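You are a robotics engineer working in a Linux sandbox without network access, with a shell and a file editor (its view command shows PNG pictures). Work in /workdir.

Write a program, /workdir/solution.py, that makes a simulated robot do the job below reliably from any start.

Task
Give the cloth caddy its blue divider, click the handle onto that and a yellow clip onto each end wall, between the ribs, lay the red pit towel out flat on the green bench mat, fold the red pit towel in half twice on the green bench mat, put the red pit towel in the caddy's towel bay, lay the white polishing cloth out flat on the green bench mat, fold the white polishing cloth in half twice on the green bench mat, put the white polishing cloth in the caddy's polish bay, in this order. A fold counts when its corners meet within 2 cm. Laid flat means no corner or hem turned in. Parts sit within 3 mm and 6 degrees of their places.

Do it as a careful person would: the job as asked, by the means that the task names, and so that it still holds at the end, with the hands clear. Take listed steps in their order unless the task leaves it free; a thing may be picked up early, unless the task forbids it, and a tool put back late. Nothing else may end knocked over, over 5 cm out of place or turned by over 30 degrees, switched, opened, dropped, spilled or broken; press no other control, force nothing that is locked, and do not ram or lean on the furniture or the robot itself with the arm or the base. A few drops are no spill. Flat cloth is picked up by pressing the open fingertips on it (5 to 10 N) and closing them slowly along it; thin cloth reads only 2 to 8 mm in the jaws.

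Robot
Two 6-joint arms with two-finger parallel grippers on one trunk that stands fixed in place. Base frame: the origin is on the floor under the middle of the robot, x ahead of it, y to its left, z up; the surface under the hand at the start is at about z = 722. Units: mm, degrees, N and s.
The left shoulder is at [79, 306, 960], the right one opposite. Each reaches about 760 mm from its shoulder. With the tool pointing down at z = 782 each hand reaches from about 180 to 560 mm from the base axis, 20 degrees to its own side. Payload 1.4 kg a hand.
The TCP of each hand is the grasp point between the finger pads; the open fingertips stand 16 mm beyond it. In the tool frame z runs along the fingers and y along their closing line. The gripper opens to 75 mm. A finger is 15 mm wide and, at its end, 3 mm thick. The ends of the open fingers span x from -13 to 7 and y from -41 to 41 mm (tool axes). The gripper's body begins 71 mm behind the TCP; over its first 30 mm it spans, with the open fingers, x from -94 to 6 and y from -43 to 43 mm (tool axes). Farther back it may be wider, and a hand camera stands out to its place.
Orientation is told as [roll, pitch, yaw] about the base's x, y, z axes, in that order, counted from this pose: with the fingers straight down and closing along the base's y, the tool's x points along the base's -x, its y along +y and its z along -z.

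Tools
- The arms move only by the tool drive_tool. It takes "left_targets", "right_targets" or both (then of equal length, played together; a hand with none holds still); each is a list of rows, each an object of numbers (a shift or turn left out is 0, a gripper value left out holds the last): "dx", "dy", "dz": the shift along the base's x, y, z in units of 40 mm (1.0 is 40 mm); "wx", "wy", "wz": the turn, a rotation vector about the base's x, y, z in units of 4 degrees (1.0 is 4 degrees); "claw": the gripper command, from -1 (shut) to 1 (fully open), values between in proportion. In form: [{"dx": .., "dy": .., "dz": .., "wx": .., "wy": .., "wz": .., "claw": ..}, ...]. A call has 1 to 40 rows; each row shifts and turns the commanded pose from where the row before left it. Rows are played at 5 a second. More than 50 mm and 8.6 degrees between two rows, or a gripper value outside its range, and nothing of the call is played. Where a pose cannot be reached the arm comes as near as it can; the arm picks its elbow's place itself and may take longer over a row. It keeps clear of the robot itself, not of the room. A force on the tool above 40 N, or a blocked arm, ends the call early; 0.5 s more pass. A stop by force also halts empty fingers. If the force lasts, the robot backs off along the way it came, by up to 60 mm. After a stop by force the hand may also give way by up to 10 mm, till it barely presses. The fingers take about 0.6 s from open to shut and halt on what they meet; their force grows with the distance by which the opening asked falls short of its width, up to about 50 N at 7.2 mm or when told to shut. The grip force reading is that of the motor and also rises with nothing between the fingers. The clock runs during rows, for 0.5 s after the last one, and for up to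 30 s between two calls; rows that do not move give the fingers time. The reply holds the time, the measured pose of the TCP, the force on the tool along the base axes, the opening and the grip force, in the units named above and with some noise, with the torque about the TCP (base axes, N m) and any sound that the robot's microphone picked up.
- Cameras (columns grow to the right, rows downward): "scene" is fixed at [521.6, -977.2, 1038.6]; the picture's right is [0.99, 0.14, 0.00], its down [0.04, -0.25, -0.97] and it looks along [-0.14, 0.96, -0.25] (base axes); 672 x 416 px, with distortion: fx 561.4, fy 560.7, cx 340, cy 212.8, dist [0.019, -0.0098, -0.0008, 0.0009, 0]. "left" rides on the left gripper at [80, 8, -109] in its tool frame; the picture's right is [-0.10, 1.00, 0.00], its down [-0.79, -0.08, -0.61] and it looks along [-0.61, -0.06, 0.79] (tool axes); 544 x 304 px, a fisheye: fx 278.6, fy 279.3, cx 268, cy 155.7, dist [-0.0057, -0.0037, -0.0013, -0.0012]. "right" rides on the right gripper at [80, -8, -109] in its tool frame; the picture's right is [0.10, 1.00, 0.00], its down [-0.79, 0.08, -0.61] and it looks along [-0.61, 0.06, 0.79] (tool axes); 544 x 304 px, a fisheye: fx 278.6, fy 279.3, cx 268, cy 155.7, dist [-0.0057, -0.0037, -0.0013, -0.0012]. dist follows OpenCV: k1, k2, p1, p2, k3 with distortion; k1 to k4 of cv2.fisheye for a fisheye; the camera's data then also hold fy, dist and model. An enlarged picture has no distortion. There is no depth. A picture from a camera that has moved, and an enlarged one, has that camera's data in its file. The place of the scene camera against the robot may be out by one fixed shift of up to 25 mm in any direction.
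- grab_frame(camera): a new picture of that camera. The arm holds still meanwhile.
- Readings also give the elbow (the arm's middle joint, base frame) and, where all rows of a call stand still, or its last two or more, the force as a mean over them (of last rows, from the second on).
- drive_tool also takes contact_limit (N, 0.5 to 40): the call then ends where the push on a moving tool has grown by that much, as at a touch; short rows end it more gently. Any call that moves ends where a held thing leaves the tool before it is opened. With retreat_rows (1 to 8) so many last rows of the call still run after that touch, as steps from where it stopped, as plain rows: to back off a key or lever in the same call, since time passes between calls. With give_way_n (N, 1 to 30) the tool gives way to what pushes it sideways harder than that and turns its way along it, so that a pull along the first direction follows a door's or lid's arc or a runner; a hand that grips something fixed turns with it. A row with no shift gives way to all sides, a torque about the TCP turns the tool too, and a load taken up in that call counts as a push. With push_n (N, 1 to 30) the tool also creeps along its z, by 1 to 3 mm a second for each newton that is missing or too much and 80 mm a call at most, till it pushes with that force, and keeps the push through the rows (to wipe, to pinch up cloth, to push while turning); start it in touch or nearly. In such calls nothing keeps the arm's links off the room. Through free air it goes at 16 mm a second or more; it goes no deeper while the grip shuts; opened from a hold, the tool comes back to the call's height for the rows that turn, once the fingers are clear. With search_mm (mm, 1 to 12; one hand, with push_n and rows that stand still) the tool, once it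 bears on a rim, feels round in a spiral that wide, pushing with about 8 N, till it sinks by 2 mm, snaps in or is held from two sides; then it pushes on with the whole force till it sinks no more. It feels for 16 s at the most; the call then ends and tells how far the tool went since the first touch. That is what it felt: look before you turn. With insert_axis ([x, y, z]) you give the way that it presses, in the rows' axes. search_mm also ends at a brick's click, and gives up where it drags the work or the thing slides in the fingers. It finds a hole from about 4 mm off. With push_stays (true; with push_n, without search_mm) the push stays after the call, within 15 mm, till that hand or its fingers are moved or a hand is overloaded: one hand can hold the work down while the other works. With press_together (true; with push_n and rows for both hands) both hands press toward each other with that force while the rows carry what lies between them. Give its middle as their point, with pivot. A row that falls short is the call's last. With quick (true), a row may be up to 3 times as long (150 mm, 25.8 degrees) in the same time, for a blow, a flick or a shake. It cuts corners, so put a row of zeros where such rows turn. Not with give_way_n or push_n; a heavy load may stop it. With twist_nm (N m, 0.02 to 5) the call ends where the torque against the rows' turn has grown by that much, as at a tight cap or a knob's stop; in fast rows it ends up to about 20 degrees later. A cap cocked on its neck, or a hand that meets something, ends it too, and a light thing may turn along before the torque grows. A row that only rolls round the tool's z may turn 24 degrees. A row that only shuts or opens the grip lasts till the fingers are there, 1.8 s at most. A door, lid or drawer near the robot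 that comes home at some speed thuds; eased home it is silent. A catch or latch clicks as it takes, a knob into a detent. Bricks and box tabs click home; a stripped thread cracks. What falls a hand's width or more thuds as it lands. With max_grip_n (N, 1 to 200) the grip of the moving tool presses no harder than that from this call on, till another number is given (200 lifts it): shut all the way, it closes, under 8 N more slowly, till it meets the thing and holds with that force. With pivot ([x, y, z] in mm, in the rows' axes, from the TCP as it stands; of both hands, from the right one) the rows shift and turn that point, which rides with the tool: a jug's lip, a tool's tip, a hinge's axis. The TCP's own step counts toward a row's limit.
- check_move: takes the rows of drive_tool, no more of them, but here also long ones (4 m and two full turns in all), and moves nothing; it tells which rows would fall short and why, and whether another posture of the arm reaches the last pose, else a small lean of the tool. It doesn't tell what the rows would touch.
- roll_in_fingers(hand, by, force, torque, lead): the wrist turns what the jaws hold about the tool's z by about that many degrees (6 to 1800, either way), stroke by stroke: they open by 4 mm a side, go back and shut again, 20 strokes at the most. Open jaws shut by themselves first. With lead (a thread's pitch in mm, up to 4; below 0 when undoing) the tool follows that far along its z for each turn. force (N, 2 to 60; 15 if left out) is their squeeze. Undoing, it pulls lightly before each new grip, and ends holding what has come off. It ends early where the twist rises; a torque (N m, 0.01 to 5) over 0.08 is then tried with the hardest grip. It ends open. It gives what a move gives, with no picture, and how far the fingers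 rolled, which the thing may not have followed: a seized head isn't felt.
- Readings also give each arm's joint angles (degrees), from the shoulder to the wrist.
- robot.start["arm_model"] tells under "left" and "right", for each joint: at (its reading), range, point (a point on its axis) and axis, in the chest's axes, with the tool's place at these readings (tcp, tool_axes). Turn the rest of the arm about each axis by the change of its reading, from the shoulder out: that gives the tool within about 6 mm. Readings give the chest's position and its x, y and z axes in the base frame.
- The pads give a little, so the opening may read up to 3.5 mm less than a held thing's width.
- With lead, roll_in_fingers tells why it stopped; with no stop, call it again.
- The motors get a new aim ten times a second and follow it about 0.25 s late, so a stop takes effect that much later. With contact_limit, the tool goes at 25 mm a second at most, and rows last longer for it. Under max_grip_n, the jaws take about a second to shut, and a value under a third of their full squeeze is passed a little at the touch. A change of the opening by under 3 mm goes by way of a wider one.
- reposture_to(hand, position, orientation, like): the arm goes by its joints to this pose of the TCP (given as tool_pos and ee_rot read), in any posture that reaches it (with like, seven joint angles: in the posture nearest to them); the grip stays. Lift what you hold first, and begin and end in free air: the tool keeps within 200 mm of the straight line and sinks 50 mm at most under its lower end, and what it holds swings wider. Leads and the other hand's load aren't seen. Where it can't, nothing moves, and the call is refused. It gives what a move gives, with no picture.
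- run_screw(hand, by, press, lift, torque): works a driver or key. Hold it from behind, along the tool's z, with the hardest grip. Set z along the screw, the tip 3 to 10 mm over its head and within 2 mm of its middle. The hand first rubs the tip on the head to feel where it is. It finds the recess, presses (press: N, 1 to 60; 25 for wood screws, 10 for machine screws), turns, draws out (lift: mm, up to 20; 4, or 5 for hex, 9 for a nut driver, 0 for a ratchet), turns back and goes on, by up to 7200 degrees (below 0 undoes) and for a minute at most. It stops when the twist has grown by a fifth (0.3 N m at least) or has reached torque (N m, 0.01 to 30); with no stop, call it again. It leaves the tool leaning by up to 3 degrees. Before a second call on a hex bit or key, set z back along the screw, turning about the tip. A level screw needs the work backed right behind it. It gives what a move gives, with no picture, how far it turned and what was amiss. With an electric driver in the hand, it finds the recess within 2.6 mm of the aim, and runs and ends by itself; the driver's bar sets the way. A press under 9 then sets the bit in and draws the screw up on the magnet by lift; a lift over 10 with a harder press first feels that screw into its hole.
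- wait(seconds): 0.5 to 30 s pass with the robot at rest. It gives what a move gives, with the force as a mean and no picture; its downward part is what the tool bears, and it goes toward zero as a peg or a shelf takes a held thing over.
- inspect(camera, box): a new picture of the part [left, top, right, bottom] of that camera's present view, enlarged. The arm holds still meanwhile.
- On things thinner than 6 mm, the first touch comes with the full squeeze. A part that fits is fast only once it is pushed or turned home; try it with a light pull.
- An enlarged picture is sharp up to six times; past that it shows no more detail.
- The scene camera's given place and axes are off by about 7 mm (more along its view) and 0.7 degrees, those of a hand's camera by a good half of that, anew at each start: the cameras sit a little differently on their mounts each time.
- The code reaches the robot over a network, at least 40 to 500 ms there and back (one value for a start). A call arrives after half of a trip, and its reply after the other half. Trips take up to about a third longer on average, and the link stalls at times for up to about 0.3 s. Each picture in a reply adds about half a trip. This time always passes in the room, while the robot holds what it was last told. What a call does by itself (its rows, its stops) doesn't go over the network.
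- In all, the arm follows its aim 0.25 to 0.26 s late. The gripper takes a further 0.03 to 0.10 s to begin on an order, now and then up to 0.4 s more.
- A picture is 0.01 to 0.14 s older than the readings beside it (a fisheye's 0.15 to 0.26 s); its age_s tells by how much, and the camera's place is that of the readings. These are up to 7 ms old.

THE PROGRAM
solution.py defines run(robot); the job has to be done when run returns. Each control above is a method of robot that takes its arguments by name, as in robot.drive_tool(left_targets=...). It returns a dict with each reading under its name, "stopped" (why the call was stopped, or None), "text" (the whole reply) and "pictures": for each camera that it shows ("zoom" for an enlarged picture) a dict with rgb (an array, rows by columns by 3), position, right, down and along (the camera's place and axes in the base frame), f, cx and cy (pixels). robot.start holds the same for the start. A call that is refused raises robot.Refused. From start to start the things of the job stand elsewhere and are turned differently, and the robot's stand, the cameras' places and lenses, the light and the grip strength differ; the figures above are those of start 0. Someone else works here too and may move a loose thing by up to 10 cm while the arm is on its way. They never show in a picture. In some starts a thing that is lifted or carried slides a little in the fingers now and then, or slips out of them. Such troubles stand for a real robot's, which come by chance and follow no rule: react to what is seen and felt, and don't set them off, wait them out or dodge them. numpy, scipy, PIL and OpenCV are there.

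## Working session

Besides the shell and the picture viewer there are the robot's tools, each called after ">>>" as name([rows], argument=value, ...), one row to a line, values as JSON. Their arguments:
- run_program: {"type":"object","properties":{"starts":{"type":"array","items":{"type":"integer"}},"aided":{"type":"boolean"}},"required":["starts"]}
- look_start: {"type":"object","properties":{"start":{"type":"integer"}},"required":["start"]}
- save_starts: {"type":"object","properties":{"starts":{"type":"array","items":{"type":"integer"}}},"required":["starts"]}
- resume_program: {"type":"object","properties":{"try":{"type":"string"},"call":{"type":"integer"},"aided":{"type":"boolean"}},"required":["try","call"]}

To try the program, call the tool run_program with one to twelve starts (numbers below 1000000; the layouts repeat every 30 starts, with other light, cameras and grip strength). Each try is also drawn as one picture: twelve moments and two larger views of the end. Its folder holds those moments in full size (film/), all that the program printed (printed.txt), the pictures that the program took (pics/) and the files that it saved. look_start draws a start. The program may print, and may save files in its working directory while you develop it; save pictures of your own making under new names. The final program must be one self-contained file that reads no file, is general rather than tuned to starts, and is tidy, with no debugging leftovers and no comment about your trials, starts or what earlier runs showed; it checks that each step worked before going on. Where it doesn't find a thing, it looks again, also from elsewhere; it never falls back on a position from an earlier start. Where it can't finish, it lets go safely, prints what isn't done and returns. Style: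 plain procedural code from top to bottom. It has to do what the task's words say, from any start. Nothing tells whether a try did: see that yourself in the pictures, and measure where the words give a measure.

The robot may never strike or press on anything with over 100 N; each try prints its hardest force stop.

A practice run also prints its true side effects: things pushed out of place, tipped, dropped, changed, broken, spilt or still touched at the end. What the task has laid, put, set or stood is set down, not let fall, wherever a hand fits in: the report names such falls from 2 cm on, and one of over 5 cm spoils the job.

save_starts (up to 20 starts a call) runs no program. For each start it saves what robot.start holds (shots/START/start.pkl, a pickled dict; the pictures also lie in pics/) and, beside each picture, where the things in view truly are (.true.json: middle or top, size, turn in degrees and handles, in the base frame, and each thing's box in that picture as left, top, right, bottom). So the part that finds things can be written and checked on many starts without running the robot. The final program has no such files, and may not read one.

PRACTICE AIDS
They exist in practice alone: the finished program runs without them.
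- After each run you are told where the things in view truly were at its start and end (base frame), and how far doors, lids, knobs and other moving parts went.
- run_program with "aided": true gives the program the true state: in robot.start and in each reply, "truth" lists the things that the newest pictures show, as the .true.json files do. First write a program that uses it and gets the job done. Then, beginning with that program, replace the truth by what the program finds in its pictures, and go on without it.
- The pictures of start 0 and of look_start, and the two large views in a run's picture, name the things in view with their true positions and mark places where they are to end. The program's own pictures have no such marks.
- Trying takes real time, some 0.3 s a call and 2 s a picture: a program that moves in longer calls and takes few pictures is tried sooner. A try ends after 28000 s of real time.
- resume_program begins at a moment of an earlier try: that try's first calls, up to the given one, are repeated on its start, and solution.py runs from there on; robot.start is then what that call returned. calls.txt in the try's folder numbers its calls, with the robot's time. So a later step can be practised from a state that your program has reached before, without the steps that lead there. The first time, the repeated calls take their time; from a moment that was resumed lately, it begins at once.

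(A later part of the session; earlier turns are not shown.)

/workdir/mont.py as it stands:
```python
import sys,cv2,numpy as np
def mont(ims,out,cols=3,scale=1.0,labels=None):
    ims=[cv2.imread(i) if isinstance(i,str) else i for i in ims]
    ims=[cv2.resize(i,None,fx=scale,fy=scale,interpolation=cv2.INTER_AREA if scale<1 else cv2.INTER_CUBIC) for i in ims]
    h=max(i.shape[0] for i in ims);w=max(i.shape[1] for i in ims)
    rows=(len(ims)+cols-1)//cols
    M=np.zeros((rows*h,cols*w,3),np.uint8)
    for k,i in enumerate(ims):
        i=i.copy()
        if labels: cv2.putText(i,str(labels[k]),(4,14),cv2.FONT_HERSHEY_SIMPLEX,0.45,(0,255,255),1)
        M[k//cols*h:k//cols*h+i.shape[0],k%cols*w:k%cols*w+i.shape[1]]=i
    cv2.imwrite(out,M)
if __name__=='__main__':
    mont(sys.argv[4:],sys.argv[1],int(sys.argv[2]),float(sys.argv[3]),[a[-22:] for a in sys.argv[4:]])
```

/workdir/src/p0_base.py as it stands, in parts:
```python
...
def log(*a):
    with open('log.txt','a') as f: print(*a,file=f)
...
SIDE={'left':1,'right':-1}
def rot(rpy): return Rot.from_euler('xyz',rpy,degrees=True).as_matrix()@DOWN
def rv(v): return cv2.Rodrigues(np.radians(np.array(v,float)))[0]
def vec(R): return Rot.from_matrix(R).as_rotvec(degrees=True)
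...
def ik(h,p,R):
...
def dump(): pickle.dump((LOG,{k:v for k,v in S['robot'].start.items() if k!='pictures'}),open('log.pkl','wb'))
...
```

View /workdir/v/a.png

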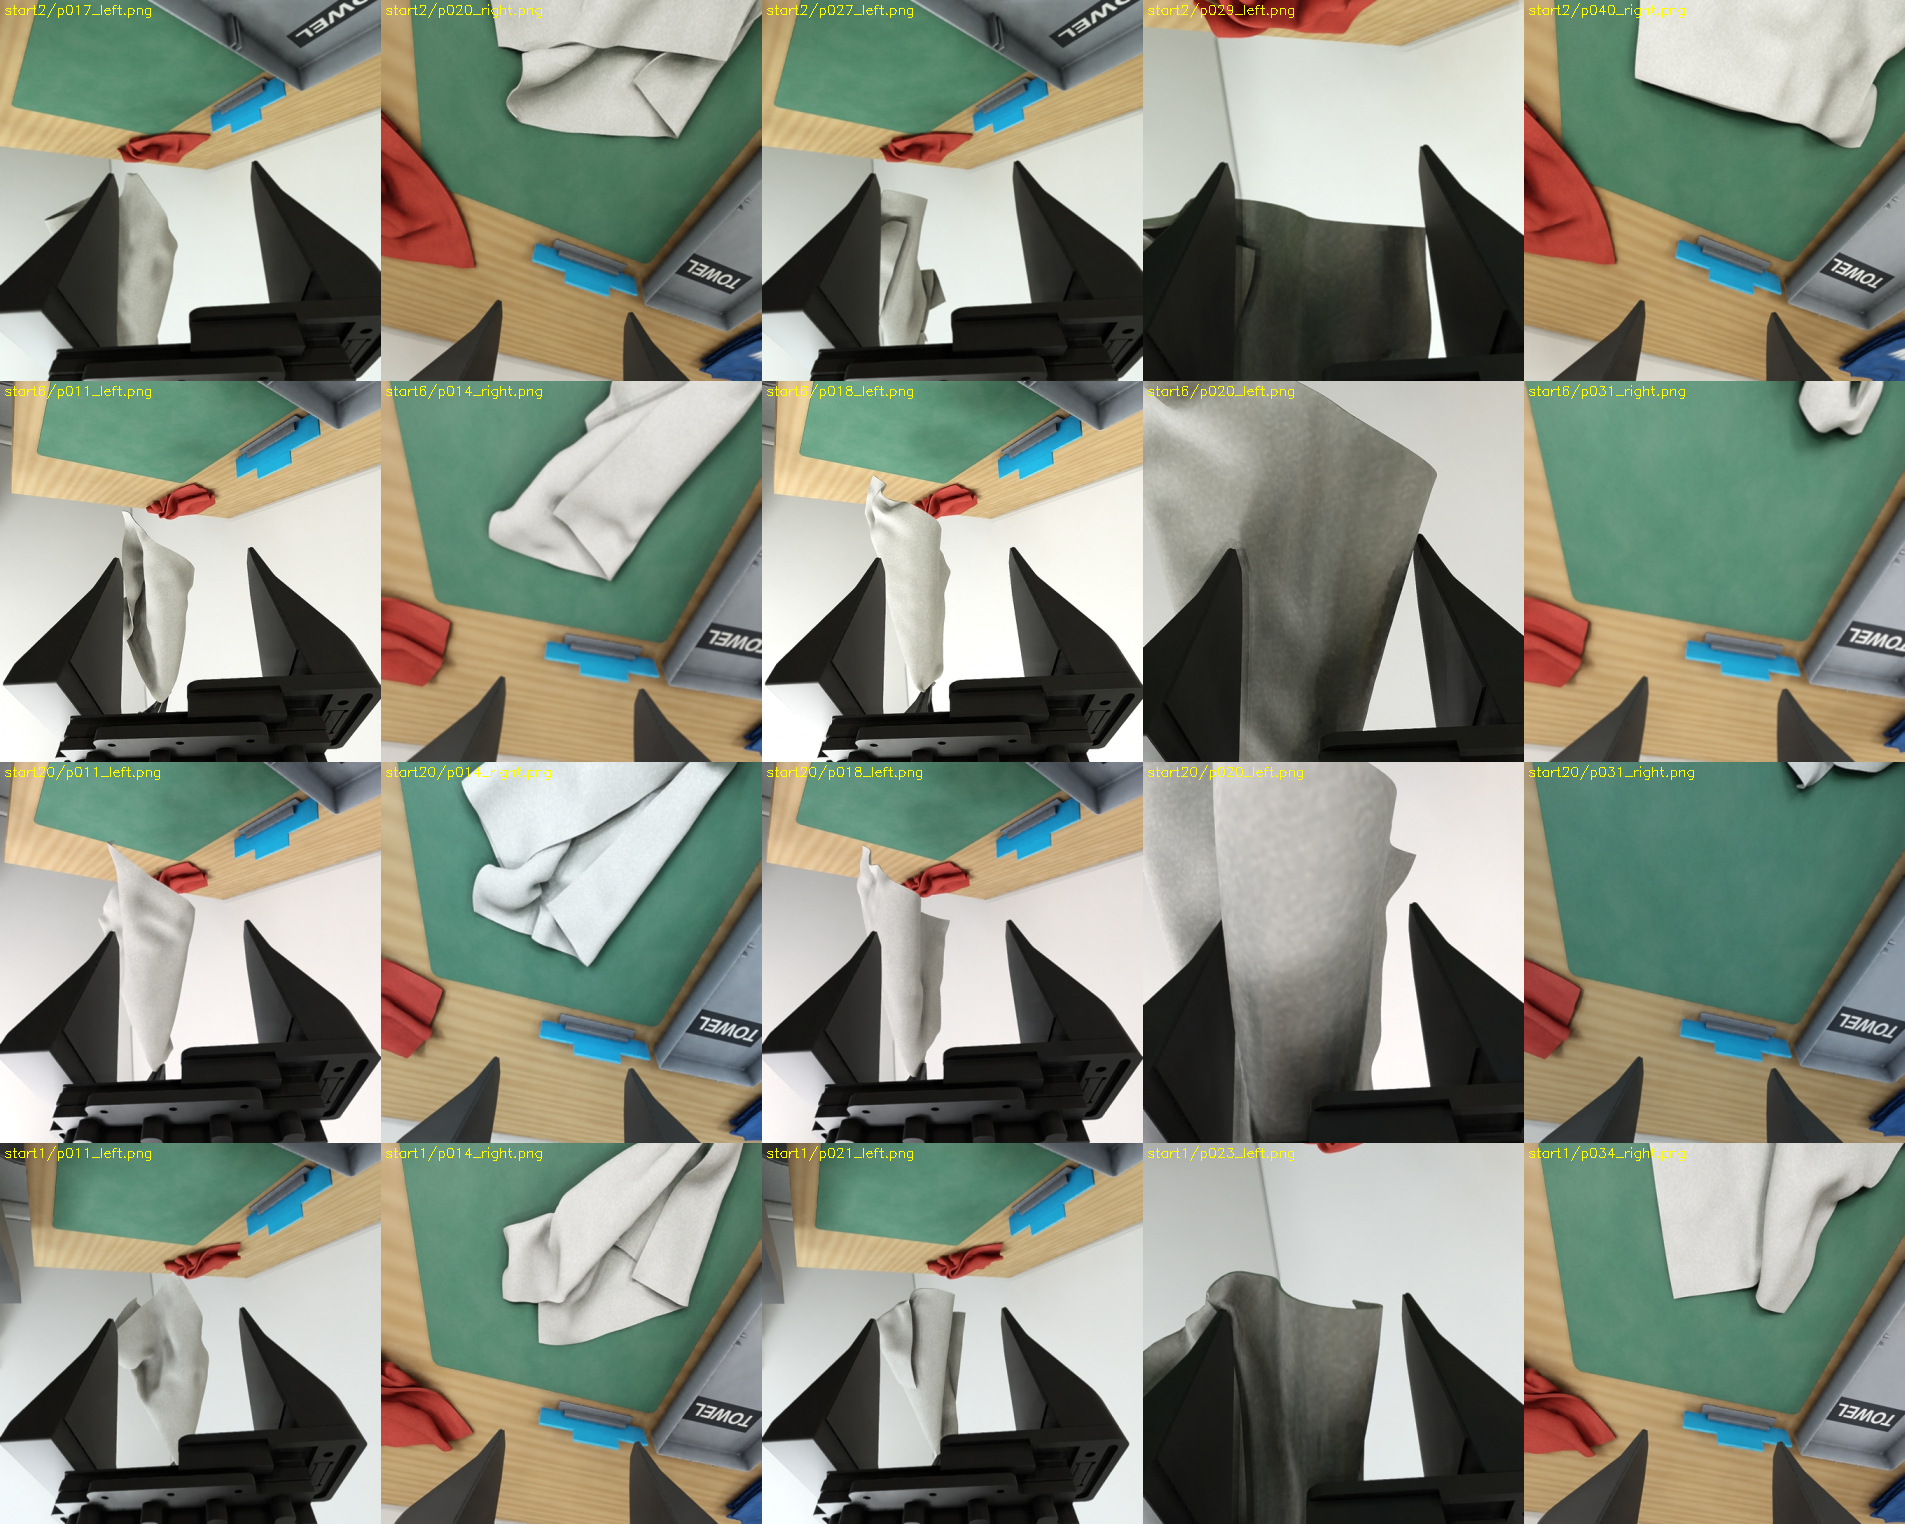

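View /workdir/v/b.png

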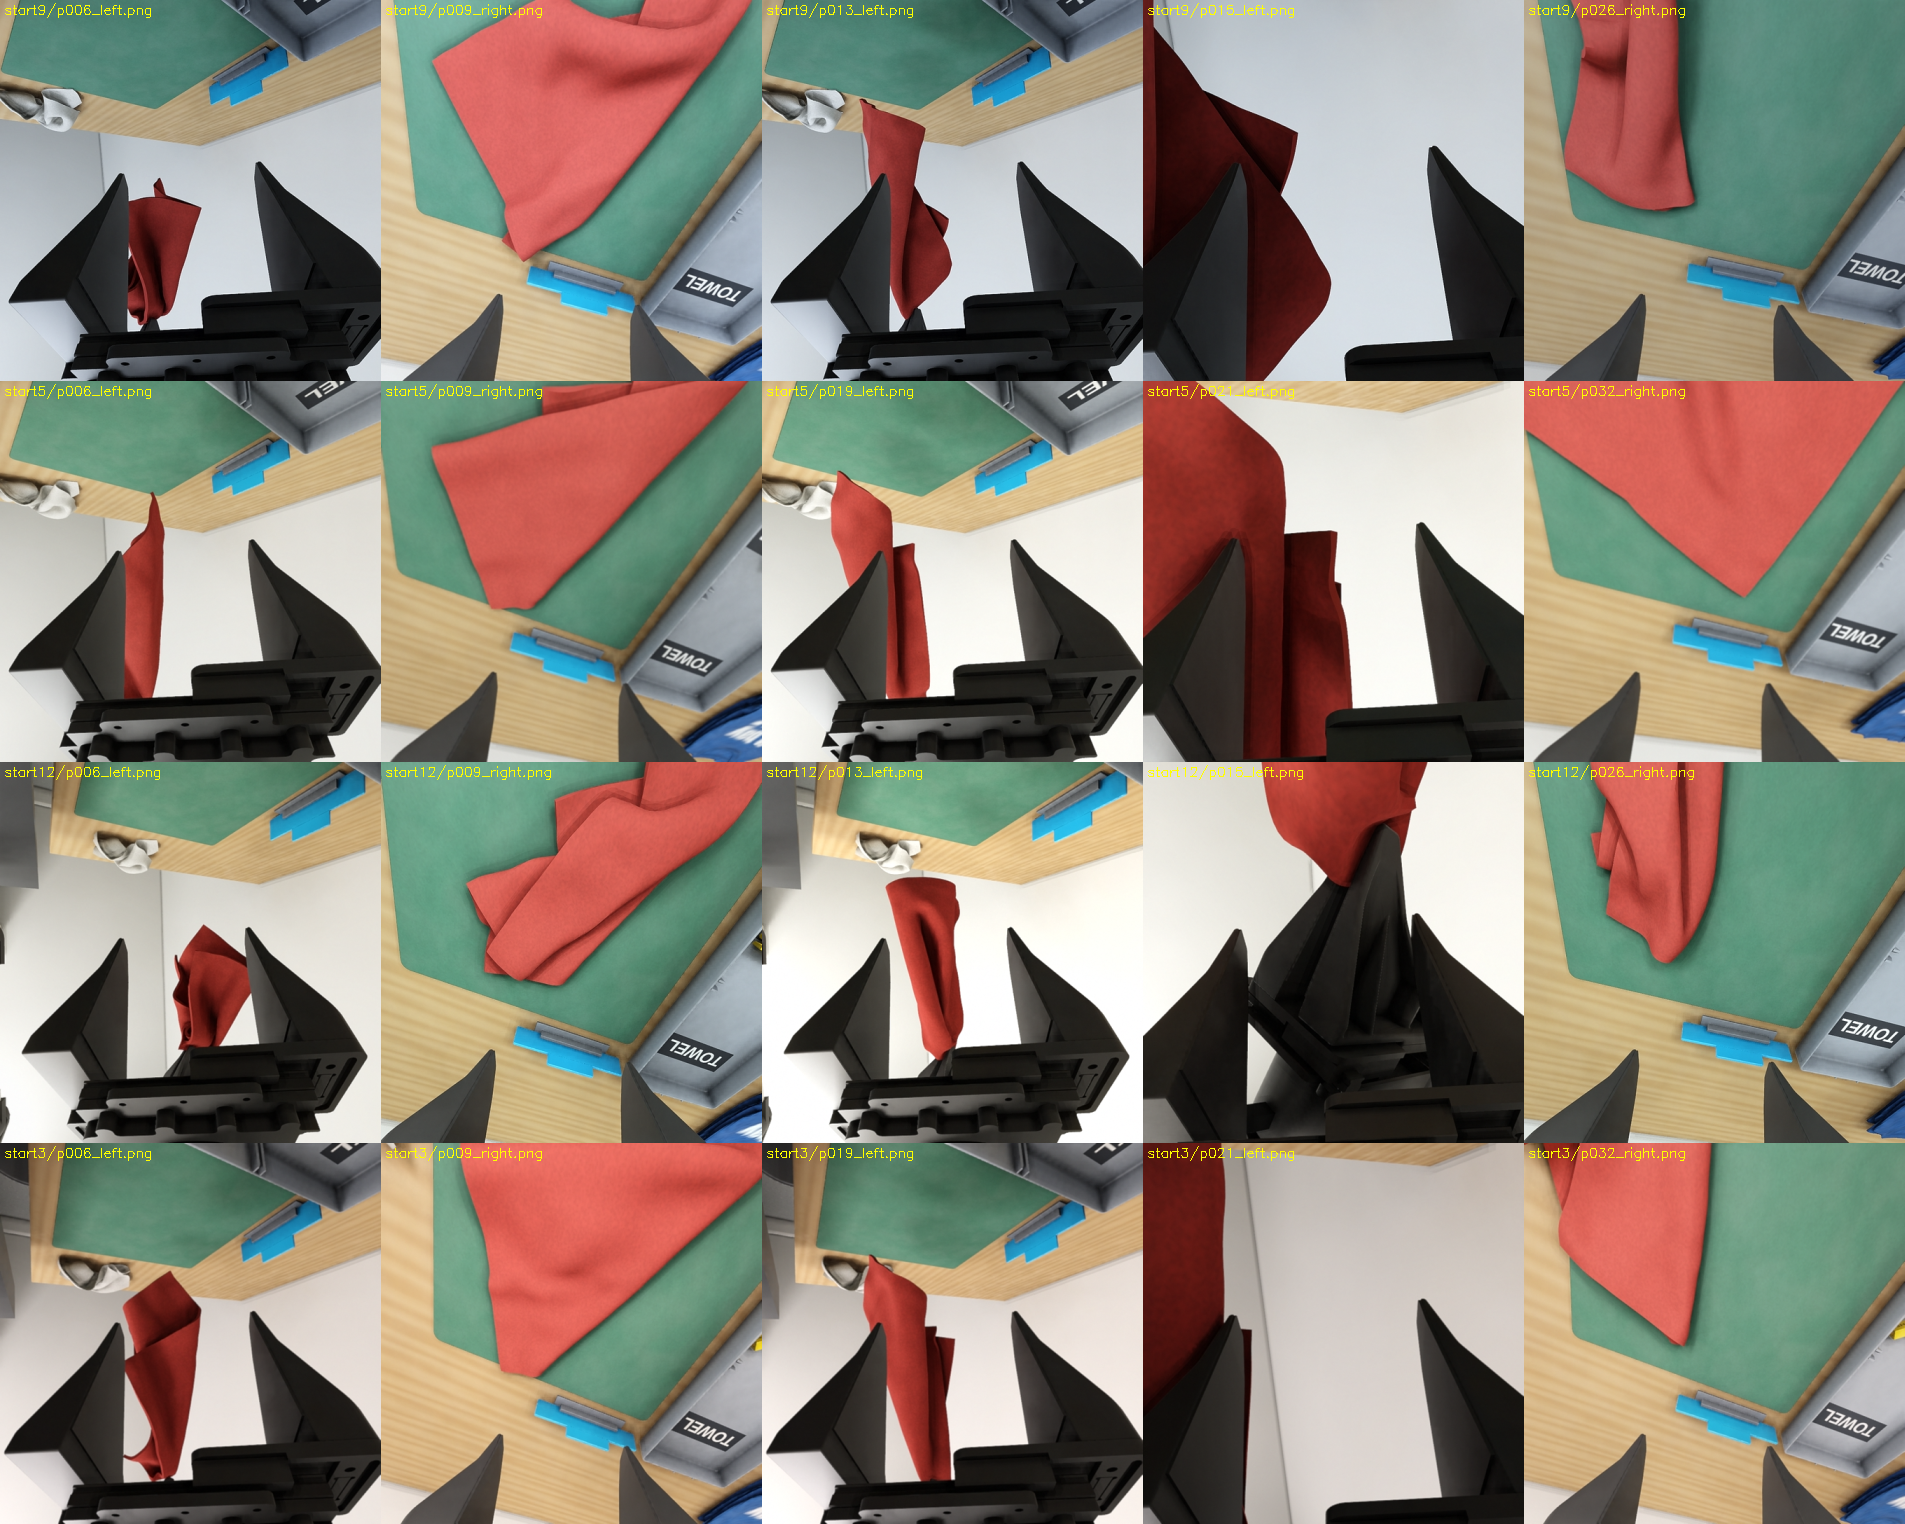

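```bash
cd /workdir; cat > t4.py <<'E'
exec(open('/workdir/src/p0_base.py').read())
import glob
np.set_printoptions(suppress=True,linewidth=200,precision=2,floatmode='fixed')
seen=set()
for D in ['003_start0','004_start2','005_start2','006_start30','006_start31','006_start2']:
    L=pickle.load(open(f'runs/{D}/log.pkl','rb'))
    if isinstance(L,tuple): L=L[0]
    p=pickle.load(open(f"shots/{int(D.split('start')[1])%30}/start.pkl",'rb'))['pictures']['left']
    import json; p=json.load(open(f'runs/{D}/pics/000_left.json')); print(D,p['f'],p['cx'],p['cy'])
    for e in L:
        if e[0]=='inspect' and (D,tuple(e[1]['box'])) not in seen and e[1]['camera']!='scene':
            seen.add((D,tuple(e[1]['box'])));z=e[2]['pictures']['zoom'];b=e[1]['box']
            print('  ',b,z['f'],z['cx'],z['cy'],'tan',np.array([-z['cx'],544-z['cx'],-z['cy'],544-z['cy']])/z['f'],'box',np.tan((np.array(b)[[0,2,1,3]]-[p['cx'],p['cx'],p['cy'],p['cy']])/p['f']))
X=[]
for s in (30,31,37,54):
  L,st=pickle.load(open(f'runs/006_start{s}/log.pkl','rb'))
  for h in SIDE:
    q0=qp=ik(h,np.array(st[h+'_tool_pos']),rot(st[h+'_ee_rot']));Y=[]
    for n,k,d,cmd in L:
        if h+'_tool_pos' in d:
            q=ik(h,np.array(d[h+'_tool_pos']),rot(d[h+'_ee_rot']));qc=ik(h,*cmd[h])
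            if h+'_targets' in k: Y.append(np.r_[qc-q0,qc-q,qc-qp,q,len(k[h+'_targets'])])
            qp=qc;q0=q
    X.append(np.array(Y))
img=np.full((8*130,6*260,3),255,np.uint8)
for a,Y in enumerate(X):
    for j in range(6):
        o=np.array([j*260+130,a*130+65]);cv2.rectangle(img,tuple(map(int,o-[128,63])),tuple(map(int,o+[128,63])),(0,0,0))
        for v in(-1,0,1): cv2.line(img,tuple(map(int,o+[-128,v*28])),tuple(map(int,o+[128,v*28])),(210,210,210));cv2.line(img,tuple(map(int,o+[v*28,-63])),tuple(map(int,o+[v*28,63])),(210,210,210))
        for y in Y: cv2.circle(img,tuple(map(int,o+[np.clip(y[j],-4.3,4.3)*28,-np.clip(y[6+j],-2.2,2.2)*28])),2,(0,0,255) if y[-1]>3 else (255,0,0),-1)
cv2.imwrite('v/a.png',img); pickle.dump(X,open('sysid.pkl','wb'))
E
python3 t4.py
```

```text
003_start0 278.6 268.0 155.7
   [200, 40, 340, 120] 994.6 263.6 560.1 tan [-0.27  0.28 -0.56 -0.02] box [-0.25  0.26 -0.44 -0.13]
   [180, 40, 360, 220] 761.5 265.2 353.8 tan [-0.35  0.37 -0.46  0.25] box [-0.33  0.34 -0.44  0.23]
   [200, 150, 340, 250] 1016.5 263.7 99.5 tan [-0.26  0.28 -0.10  0.44] box [-0.25  0.26 -0.02  0.35]
   [160, 100, 380, 230] 635.2 266.3 248.1 tan [-0.42  0.44 -0.39  0.47] box [-0.41  0.43 -0.20  0.27]
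   [160, 30, 380, 200] 602.5 266.1 376.2 tan [-0.44  0.46 -0.62  0.28] box [-0.41  0.43 -0.48  0.16]
   [160, 0, 380, 170] 575.5 266.1 448.8 tan [-0.46  0.48 -0.78  0.17] box [-0.41  0.43 -0.63  0.05]
004_start2 278.6 268.0 155.7
   [170, 20, 370, 220] 661.0 265.9 375.0 tan [-0.40  0.42 -0.57  0.26] box [-0.37  0.38 -0.53  0.23]
   [120, 0, 424, 304] 389.6 262.6 280.3 tan [-0.67  0.72 -0.72  0.68] box [-0.59  0.63 -0.63  0.59]
005_start2 278.6 268.0 155.7
   [90, 0, 454, 200] 304.6 263.1 360.0 tan [-0.86  0.92 -1.18  0.60] box [-0.74  0.79 -0.63  0.16]
   [170, 20, 370, 220] 661.0 265.9 375.0 tan [-0.40  0.42 -0.57  0.26] box [-0.37  0.38 -0.53  0.23]
   [60, 0, 484, 200] 239.6 263.0 348.3 tan [-1.10  1.17 -1.45  0.82] box [-0.93  0.98 -0.63  0.16]
006_start30 278.6 268.0 155.7
   [90, 0, 454, 200] 304.6 263.1 360.0 tan [-0.86  0.92 -1.18  0.60] box [-0.74  0.79 -0.63  0.16]
   [150, 0, 394, 200] 510.2 261.4 402.0 tan [-0.51  0.55 -0.79  0.28] box [-0.45  0.49 -0.63  0.16]
   [110, 0, 434, 60] 358.4 262.8 467.3 tan [-0.73  0.78 -1.30  0.21] box [-0.64  0.68 -0.63 -0.36]
   [170, 60, 370, 260] 687.3 265.8 259.0 tan [-0.39  0.40 -0.38  0.41] box [-0.37  0.38 -0.36  0.39]
006_start31 278.6 268.0 155.7
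   [90, 0, 454, 200] 304.6 263.1 360.0 tan [-0.86  0.92 -1.18  0.60] box [-0.74  0.79 -0.63  0.16]
   [150, 0, 394, 200] 510.2 261.4 402.0 tan [-0.51  0.55 -0.79  0.28] box [-0.45  0.49 -0.63  0.16]
   [110, 0, 434, 60] 358.4 262.8 467.3 tan [-0.73  0.78 -1.30  0.21] box [-0.64  0.68 -0.63 -0.36]
   [170, 60, 370, 260] 687.3 265.8 259.0 tan [-0.39  0.40 -0.38  0.41] box [-0.37  0.38 -0.36  0.39]
006_start2 278.6 268.0 155.7
   [110, 0, 434, 60] 358.4 262.8 467.3 tan [-0.73  0.78 -1.30  0.21] box [-0.64  0.68 -0.63 -0.36]
   [170, 20, 370, 220] 661.0 265.9 375.0 tan [-0.40  0.42 -0.57  0.26] box [-0.37  0.38 -0.53  0.23]
   [110, 0, 434, 304] 358.4 262.8 279.9 tan [-0.73  0.78 -0.78  0.74] box [-0.64  0.68 -0.63  0.59]
   [150, 30, 394, 274] 535.1 261.5 281.3 tan [-0.49  0.53 -0.53  0.49] box [-0.45  0.49 -0.48  0.45]
```

View /workdir/v/a.png

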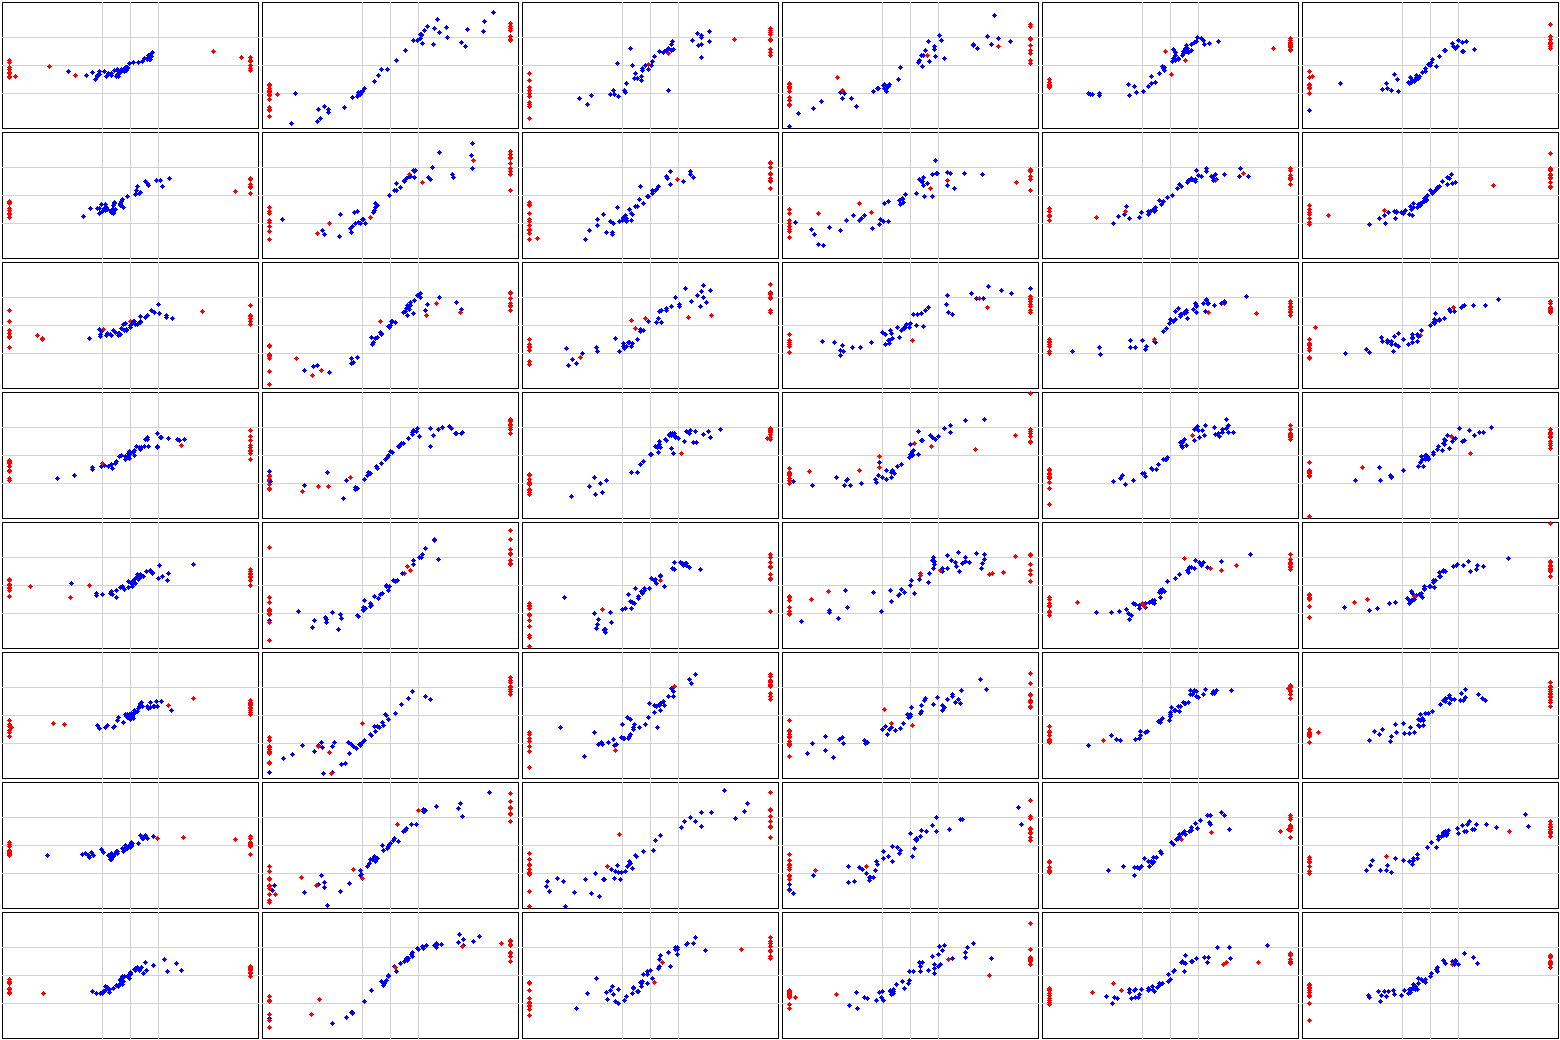

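```bash
cd /workdir; cat > cal0.py <<'E'
exec(open('/workdir/src/p0_base.py').read())
from scipy import ndimage
from mont import mont
np.set_printoptions(suppress=True,linewidth=200,precision=2,floatmode='fixed')
def load(D):
    L,st=pickle.load(open(D+'/log.pkl','rb'));out=[]
    for i,(n,k,d,cmd) in enumerate(L):
        if n=='inspect':
            z=d['pictures']['zoom'];h=k['camera']
            R=np.column_stack([z['right'],z['down'],z['along']]);u,_,v=np.linalg.svd(R)
            out.append(dict(i=i,h=h,box=k['box'],rgb=cv2.imread(D+'/p%03d_%s.png'%(i+1,h))[...,::-1].copy(),t=np.array(z['position']),R=u@v,f=z['f'],c=np.array([z['cx'],z['cy']]),prev=L[i-1]))
    return out,L,{t['name']:t for e in L[:30] for t in e[2].get('truth',[])}
def proj(c,P):
    X=(np.asarray(P,float)-c['t'])@c['R'];return X[...,:2]/np.maximum(X[...,2:],1)*c['f']+c['c']
def back(c,uv,z):
    d=np.c_[(np.atleast_2d(uv)-c['c'])/c['f'],np.ones(len(np.atleast_2d(uv)))]@c['R'].T
    return c['t']+d*((z-c['t'][2])/d[:,2])[:,None]
def rect(cx,cy,sx,sy,z,m,step=6):
    P=[];N=[]
    for n,t,a,b in(((1,0),(0,1),sx,sy),((-1,0),(0,1),sx,sy),((0,1),(1,0),sy,sx),((0,-1),(1,0),sy,sx)):
        for s in np.linspace(-b/2+m,b/2-m,int(b/step)):
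            P.append([cx+n[0]*a/2+t[0]*s,cy+n[1]*a/2+t[1]*s,z]);N.append([*n,0])
    return np.array(P),np.array(N,float)
def search(c,F,P,N,rng,thr):
    uv=proj(c,P);T=proj(c,P+np.cross(UP,N))-uv;T/=np.linalg.norm(T,axis=1)[:,None]+1e-9;n=T[:,::-1]*[1,-1]
    n*=np.sign(((proj(c,P+N)-uv)*n).sum(1))[:,None]
    s=np.arange(-rng-2,rng+2.01,.5);G=(uv[:,None]+n[:,None]*s[None,:,None]).astype(np.float32)
    v=cv2.remap(F,G[...,0],G[...,1],cv2.INTER_LINEAR,borderValue=np.nan)
    g=np.nan_to_num(v[:,:-4]-v[:,4:],nan=0);s=s[2:-2];k=np.argmax(g[:,1:-1],1)+1;r=np.arange(len(k))
    a,b,d=g[r,k-1],g[r,k],g[r,k+1];o=s[k]+.25*(a-d)/np.minimum(a-2*b+d,-1e-9)
    good=(b>thr)&(a>0)&(d>0)&(b>=a)&(b>=d)
    return good,uv+n*o[:,None],n
def solve(c,c0,P,U,n,sig):
    for it in range(5):
        r=((proj(c,P)-U)*n).sum(1);J=np.zeros((len(P),6))
        for j in range(6):
            d=np.zeros(6);d[j]=.01;J[:,j]=(((proj(dict(c,t=c['t']+d[:3],R=rv(d[3:])@c['R']),P)-U)*n).sum(1)-r)/.01
        w=1/(1+(r/sig)**2)**2/sig**2;W=np.diag(1/np.array([20,20,20,5,5,5.])**2);e=np.r_[c['t']-c0['t'],vec(c['R']@c0['R'].T)]
        H=J.T@(J*w[:,None])*.2+W;d=-np.linalg.solve(H,.2*J.T@(w*r)+W@e);c=dict(c,t=c['t']+d[:3],R=rv(d[3:])@c['R'])
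    return c,r,np.linalg.inv(H)
def green(rgb):
    f=rgb.astype(np.float32);g=(f[...,1]-f[...,0])/(f.sum(2)+30)*3
    bad=cv2.dilate(cv2.morphologyEx((f.max(2)<75).astype(np.uint8),cv2.MORPH_OPEN,np.ones((4,4))),np.ones((5,5)))>0
    g[bad|(f[...,2]>f[...,1]+25)]=np.nan;return g
def ortho(c,x0,x1,y0,y1,z,s):
    X,Y=np.meshgrid(np.arange(x0,x1,1/s),np.arange(y1,y0,-1/s));G=proj(c,np.dstack([X,Y,X*0+z])).astype(np.float32)
    return cv2.remap(c['rgb'],G[...,0],G[...,1],cv2.INTER_CUBIC)[...,::-1].copy()
E
cat > t5.py <<'E'
exec(open('/workdir/cal0.py').read())
ims=[];O=[]
for s in (30,31,37,54):
    V,L,T=load(f'runs/006_start{s}');mat=T['green bench mat']['top'];cad=T['cloth caddy']['centre']
    P,N=rect(mat[0],mat[1],316,326,724,15)
    for c0 in [v for v in V if v['box'][0]==90][::5]:
        c=c0;F=green(c['rgb'])
        for rng,sig in((40,12),(20,4),(8,1.5),(3,.6)):
            g,U,n=search(c,F,P,N,rng,.2);c,r,C=solve(c,c0,P[g],U[g],n[g],sig)
        if s in(30,54):print(s,c['h'],g.sum(),np.median(abs(r)).round(2),c['t']-c0['t'],vec(c0['R'].T@c['R']),np.sqrt(np.diag(C))[:3])
        im=c['rgb'][...,::-1].copy()
        for u in proj(c,P): cv2.circle(im,tuple(map(int,u)),1,(0,0,255))
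        for u in proj(c,rect(cad[0],cad[1],357,178,766,0)[0]): cv2.circle(im,tuple(map(int,u)),1,(255,0,255))
        for u in proj(c0,P): cv2.circle(im,tuple(map(int,u)),1,(255,0,0))
        ims.append(im)
mont(ims[::3],'v/a.png',4,.9)
E
python3 t5.py
```

```text
30 right 184 0.05 [ 5.33  0.26 -2.42] [-0.06  1.25  2.01] [0.55 2.42 0.46]
30 right 148 0.05 [ 5.75 -2.75 -0.04] [1.45 0.45 1.14] [1.79 2.99 3.91]
30 right 76 0.05 [-4.22 -2.60 -3.98] [-1.87  0.36  1.52] [17.47  8.27 17.44]
30 right 203 0.06 [ 4.51  2.63 -3.32] [-0.34  1.15  2.13] [0.81 3.06 0.97]
30 right 73 0.05 [ 2.80  2.18 -5.50] [-1.08  1.01  1.41] [3.99 8.73 8.16]
30 left 121 0.18 [ -8.12  37.19 -18.87] [-2.75  0.31  4.59] [3.67 1.19 1.68]
30 left 188 0.06 [ 4.75  4.29 -9.77] [-1.13 -3.06  3.69] [0.87 0.87 1.55]
30 left 165 0.08 [  6.21   5.72 -11.57] [-1.77 -1.30  3.66] [2.92 0.64 1.91]
30 left 196 0.1 [  4.17  27.96 -22.09] [-3.03 -0.57  4.91] [2.61 1.31 2.36]
54 right 169 0.05 [-0.80  2.69 -7.84] [ 0.46 -0.93  1.65] [1.14 2.34 0.77]
54 right 189 0.07 [ 3.66  5.75 -4.13] [ 0.21 -0.82  0.89] [0.89 2.41 1.17]
54 right 80 0.05 [ 3.82  2.03 -2.72] [ 0.67 -1.17  0.99] [3.37 4.63 4.44]
54 right 118 0.05 [ 6.96  4.06 -3.27] [ 0.51 -1.16  1.36] [2.30 2.50 0.73]
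54 right 107 0.05 [ 7.30  1.80 -1.48] [ 0.13 -0.99  0.88] [4.22 3.25 1.18]
54 left 87 0.06 [-2.45  8.24 -3.63] [-0.87 -2.16  4.26] [16.91 10.18 17.91]
54 left 191 0.13 [ 4.36 -7.03 -1.75] [ 1.55 -1.61  4.13] [3.18 0.74 1.18]
54 left 120 0.04 [  6.45 -11.19  -4.40] [ 1.21 -1.71  3.63] [7.18 2.42 1.49]
54 left 168 0.07 [ -1.59 -15.51  -0.54] [ 1.87 -2.59  3.96] [2.16 0.52 2.39]
```

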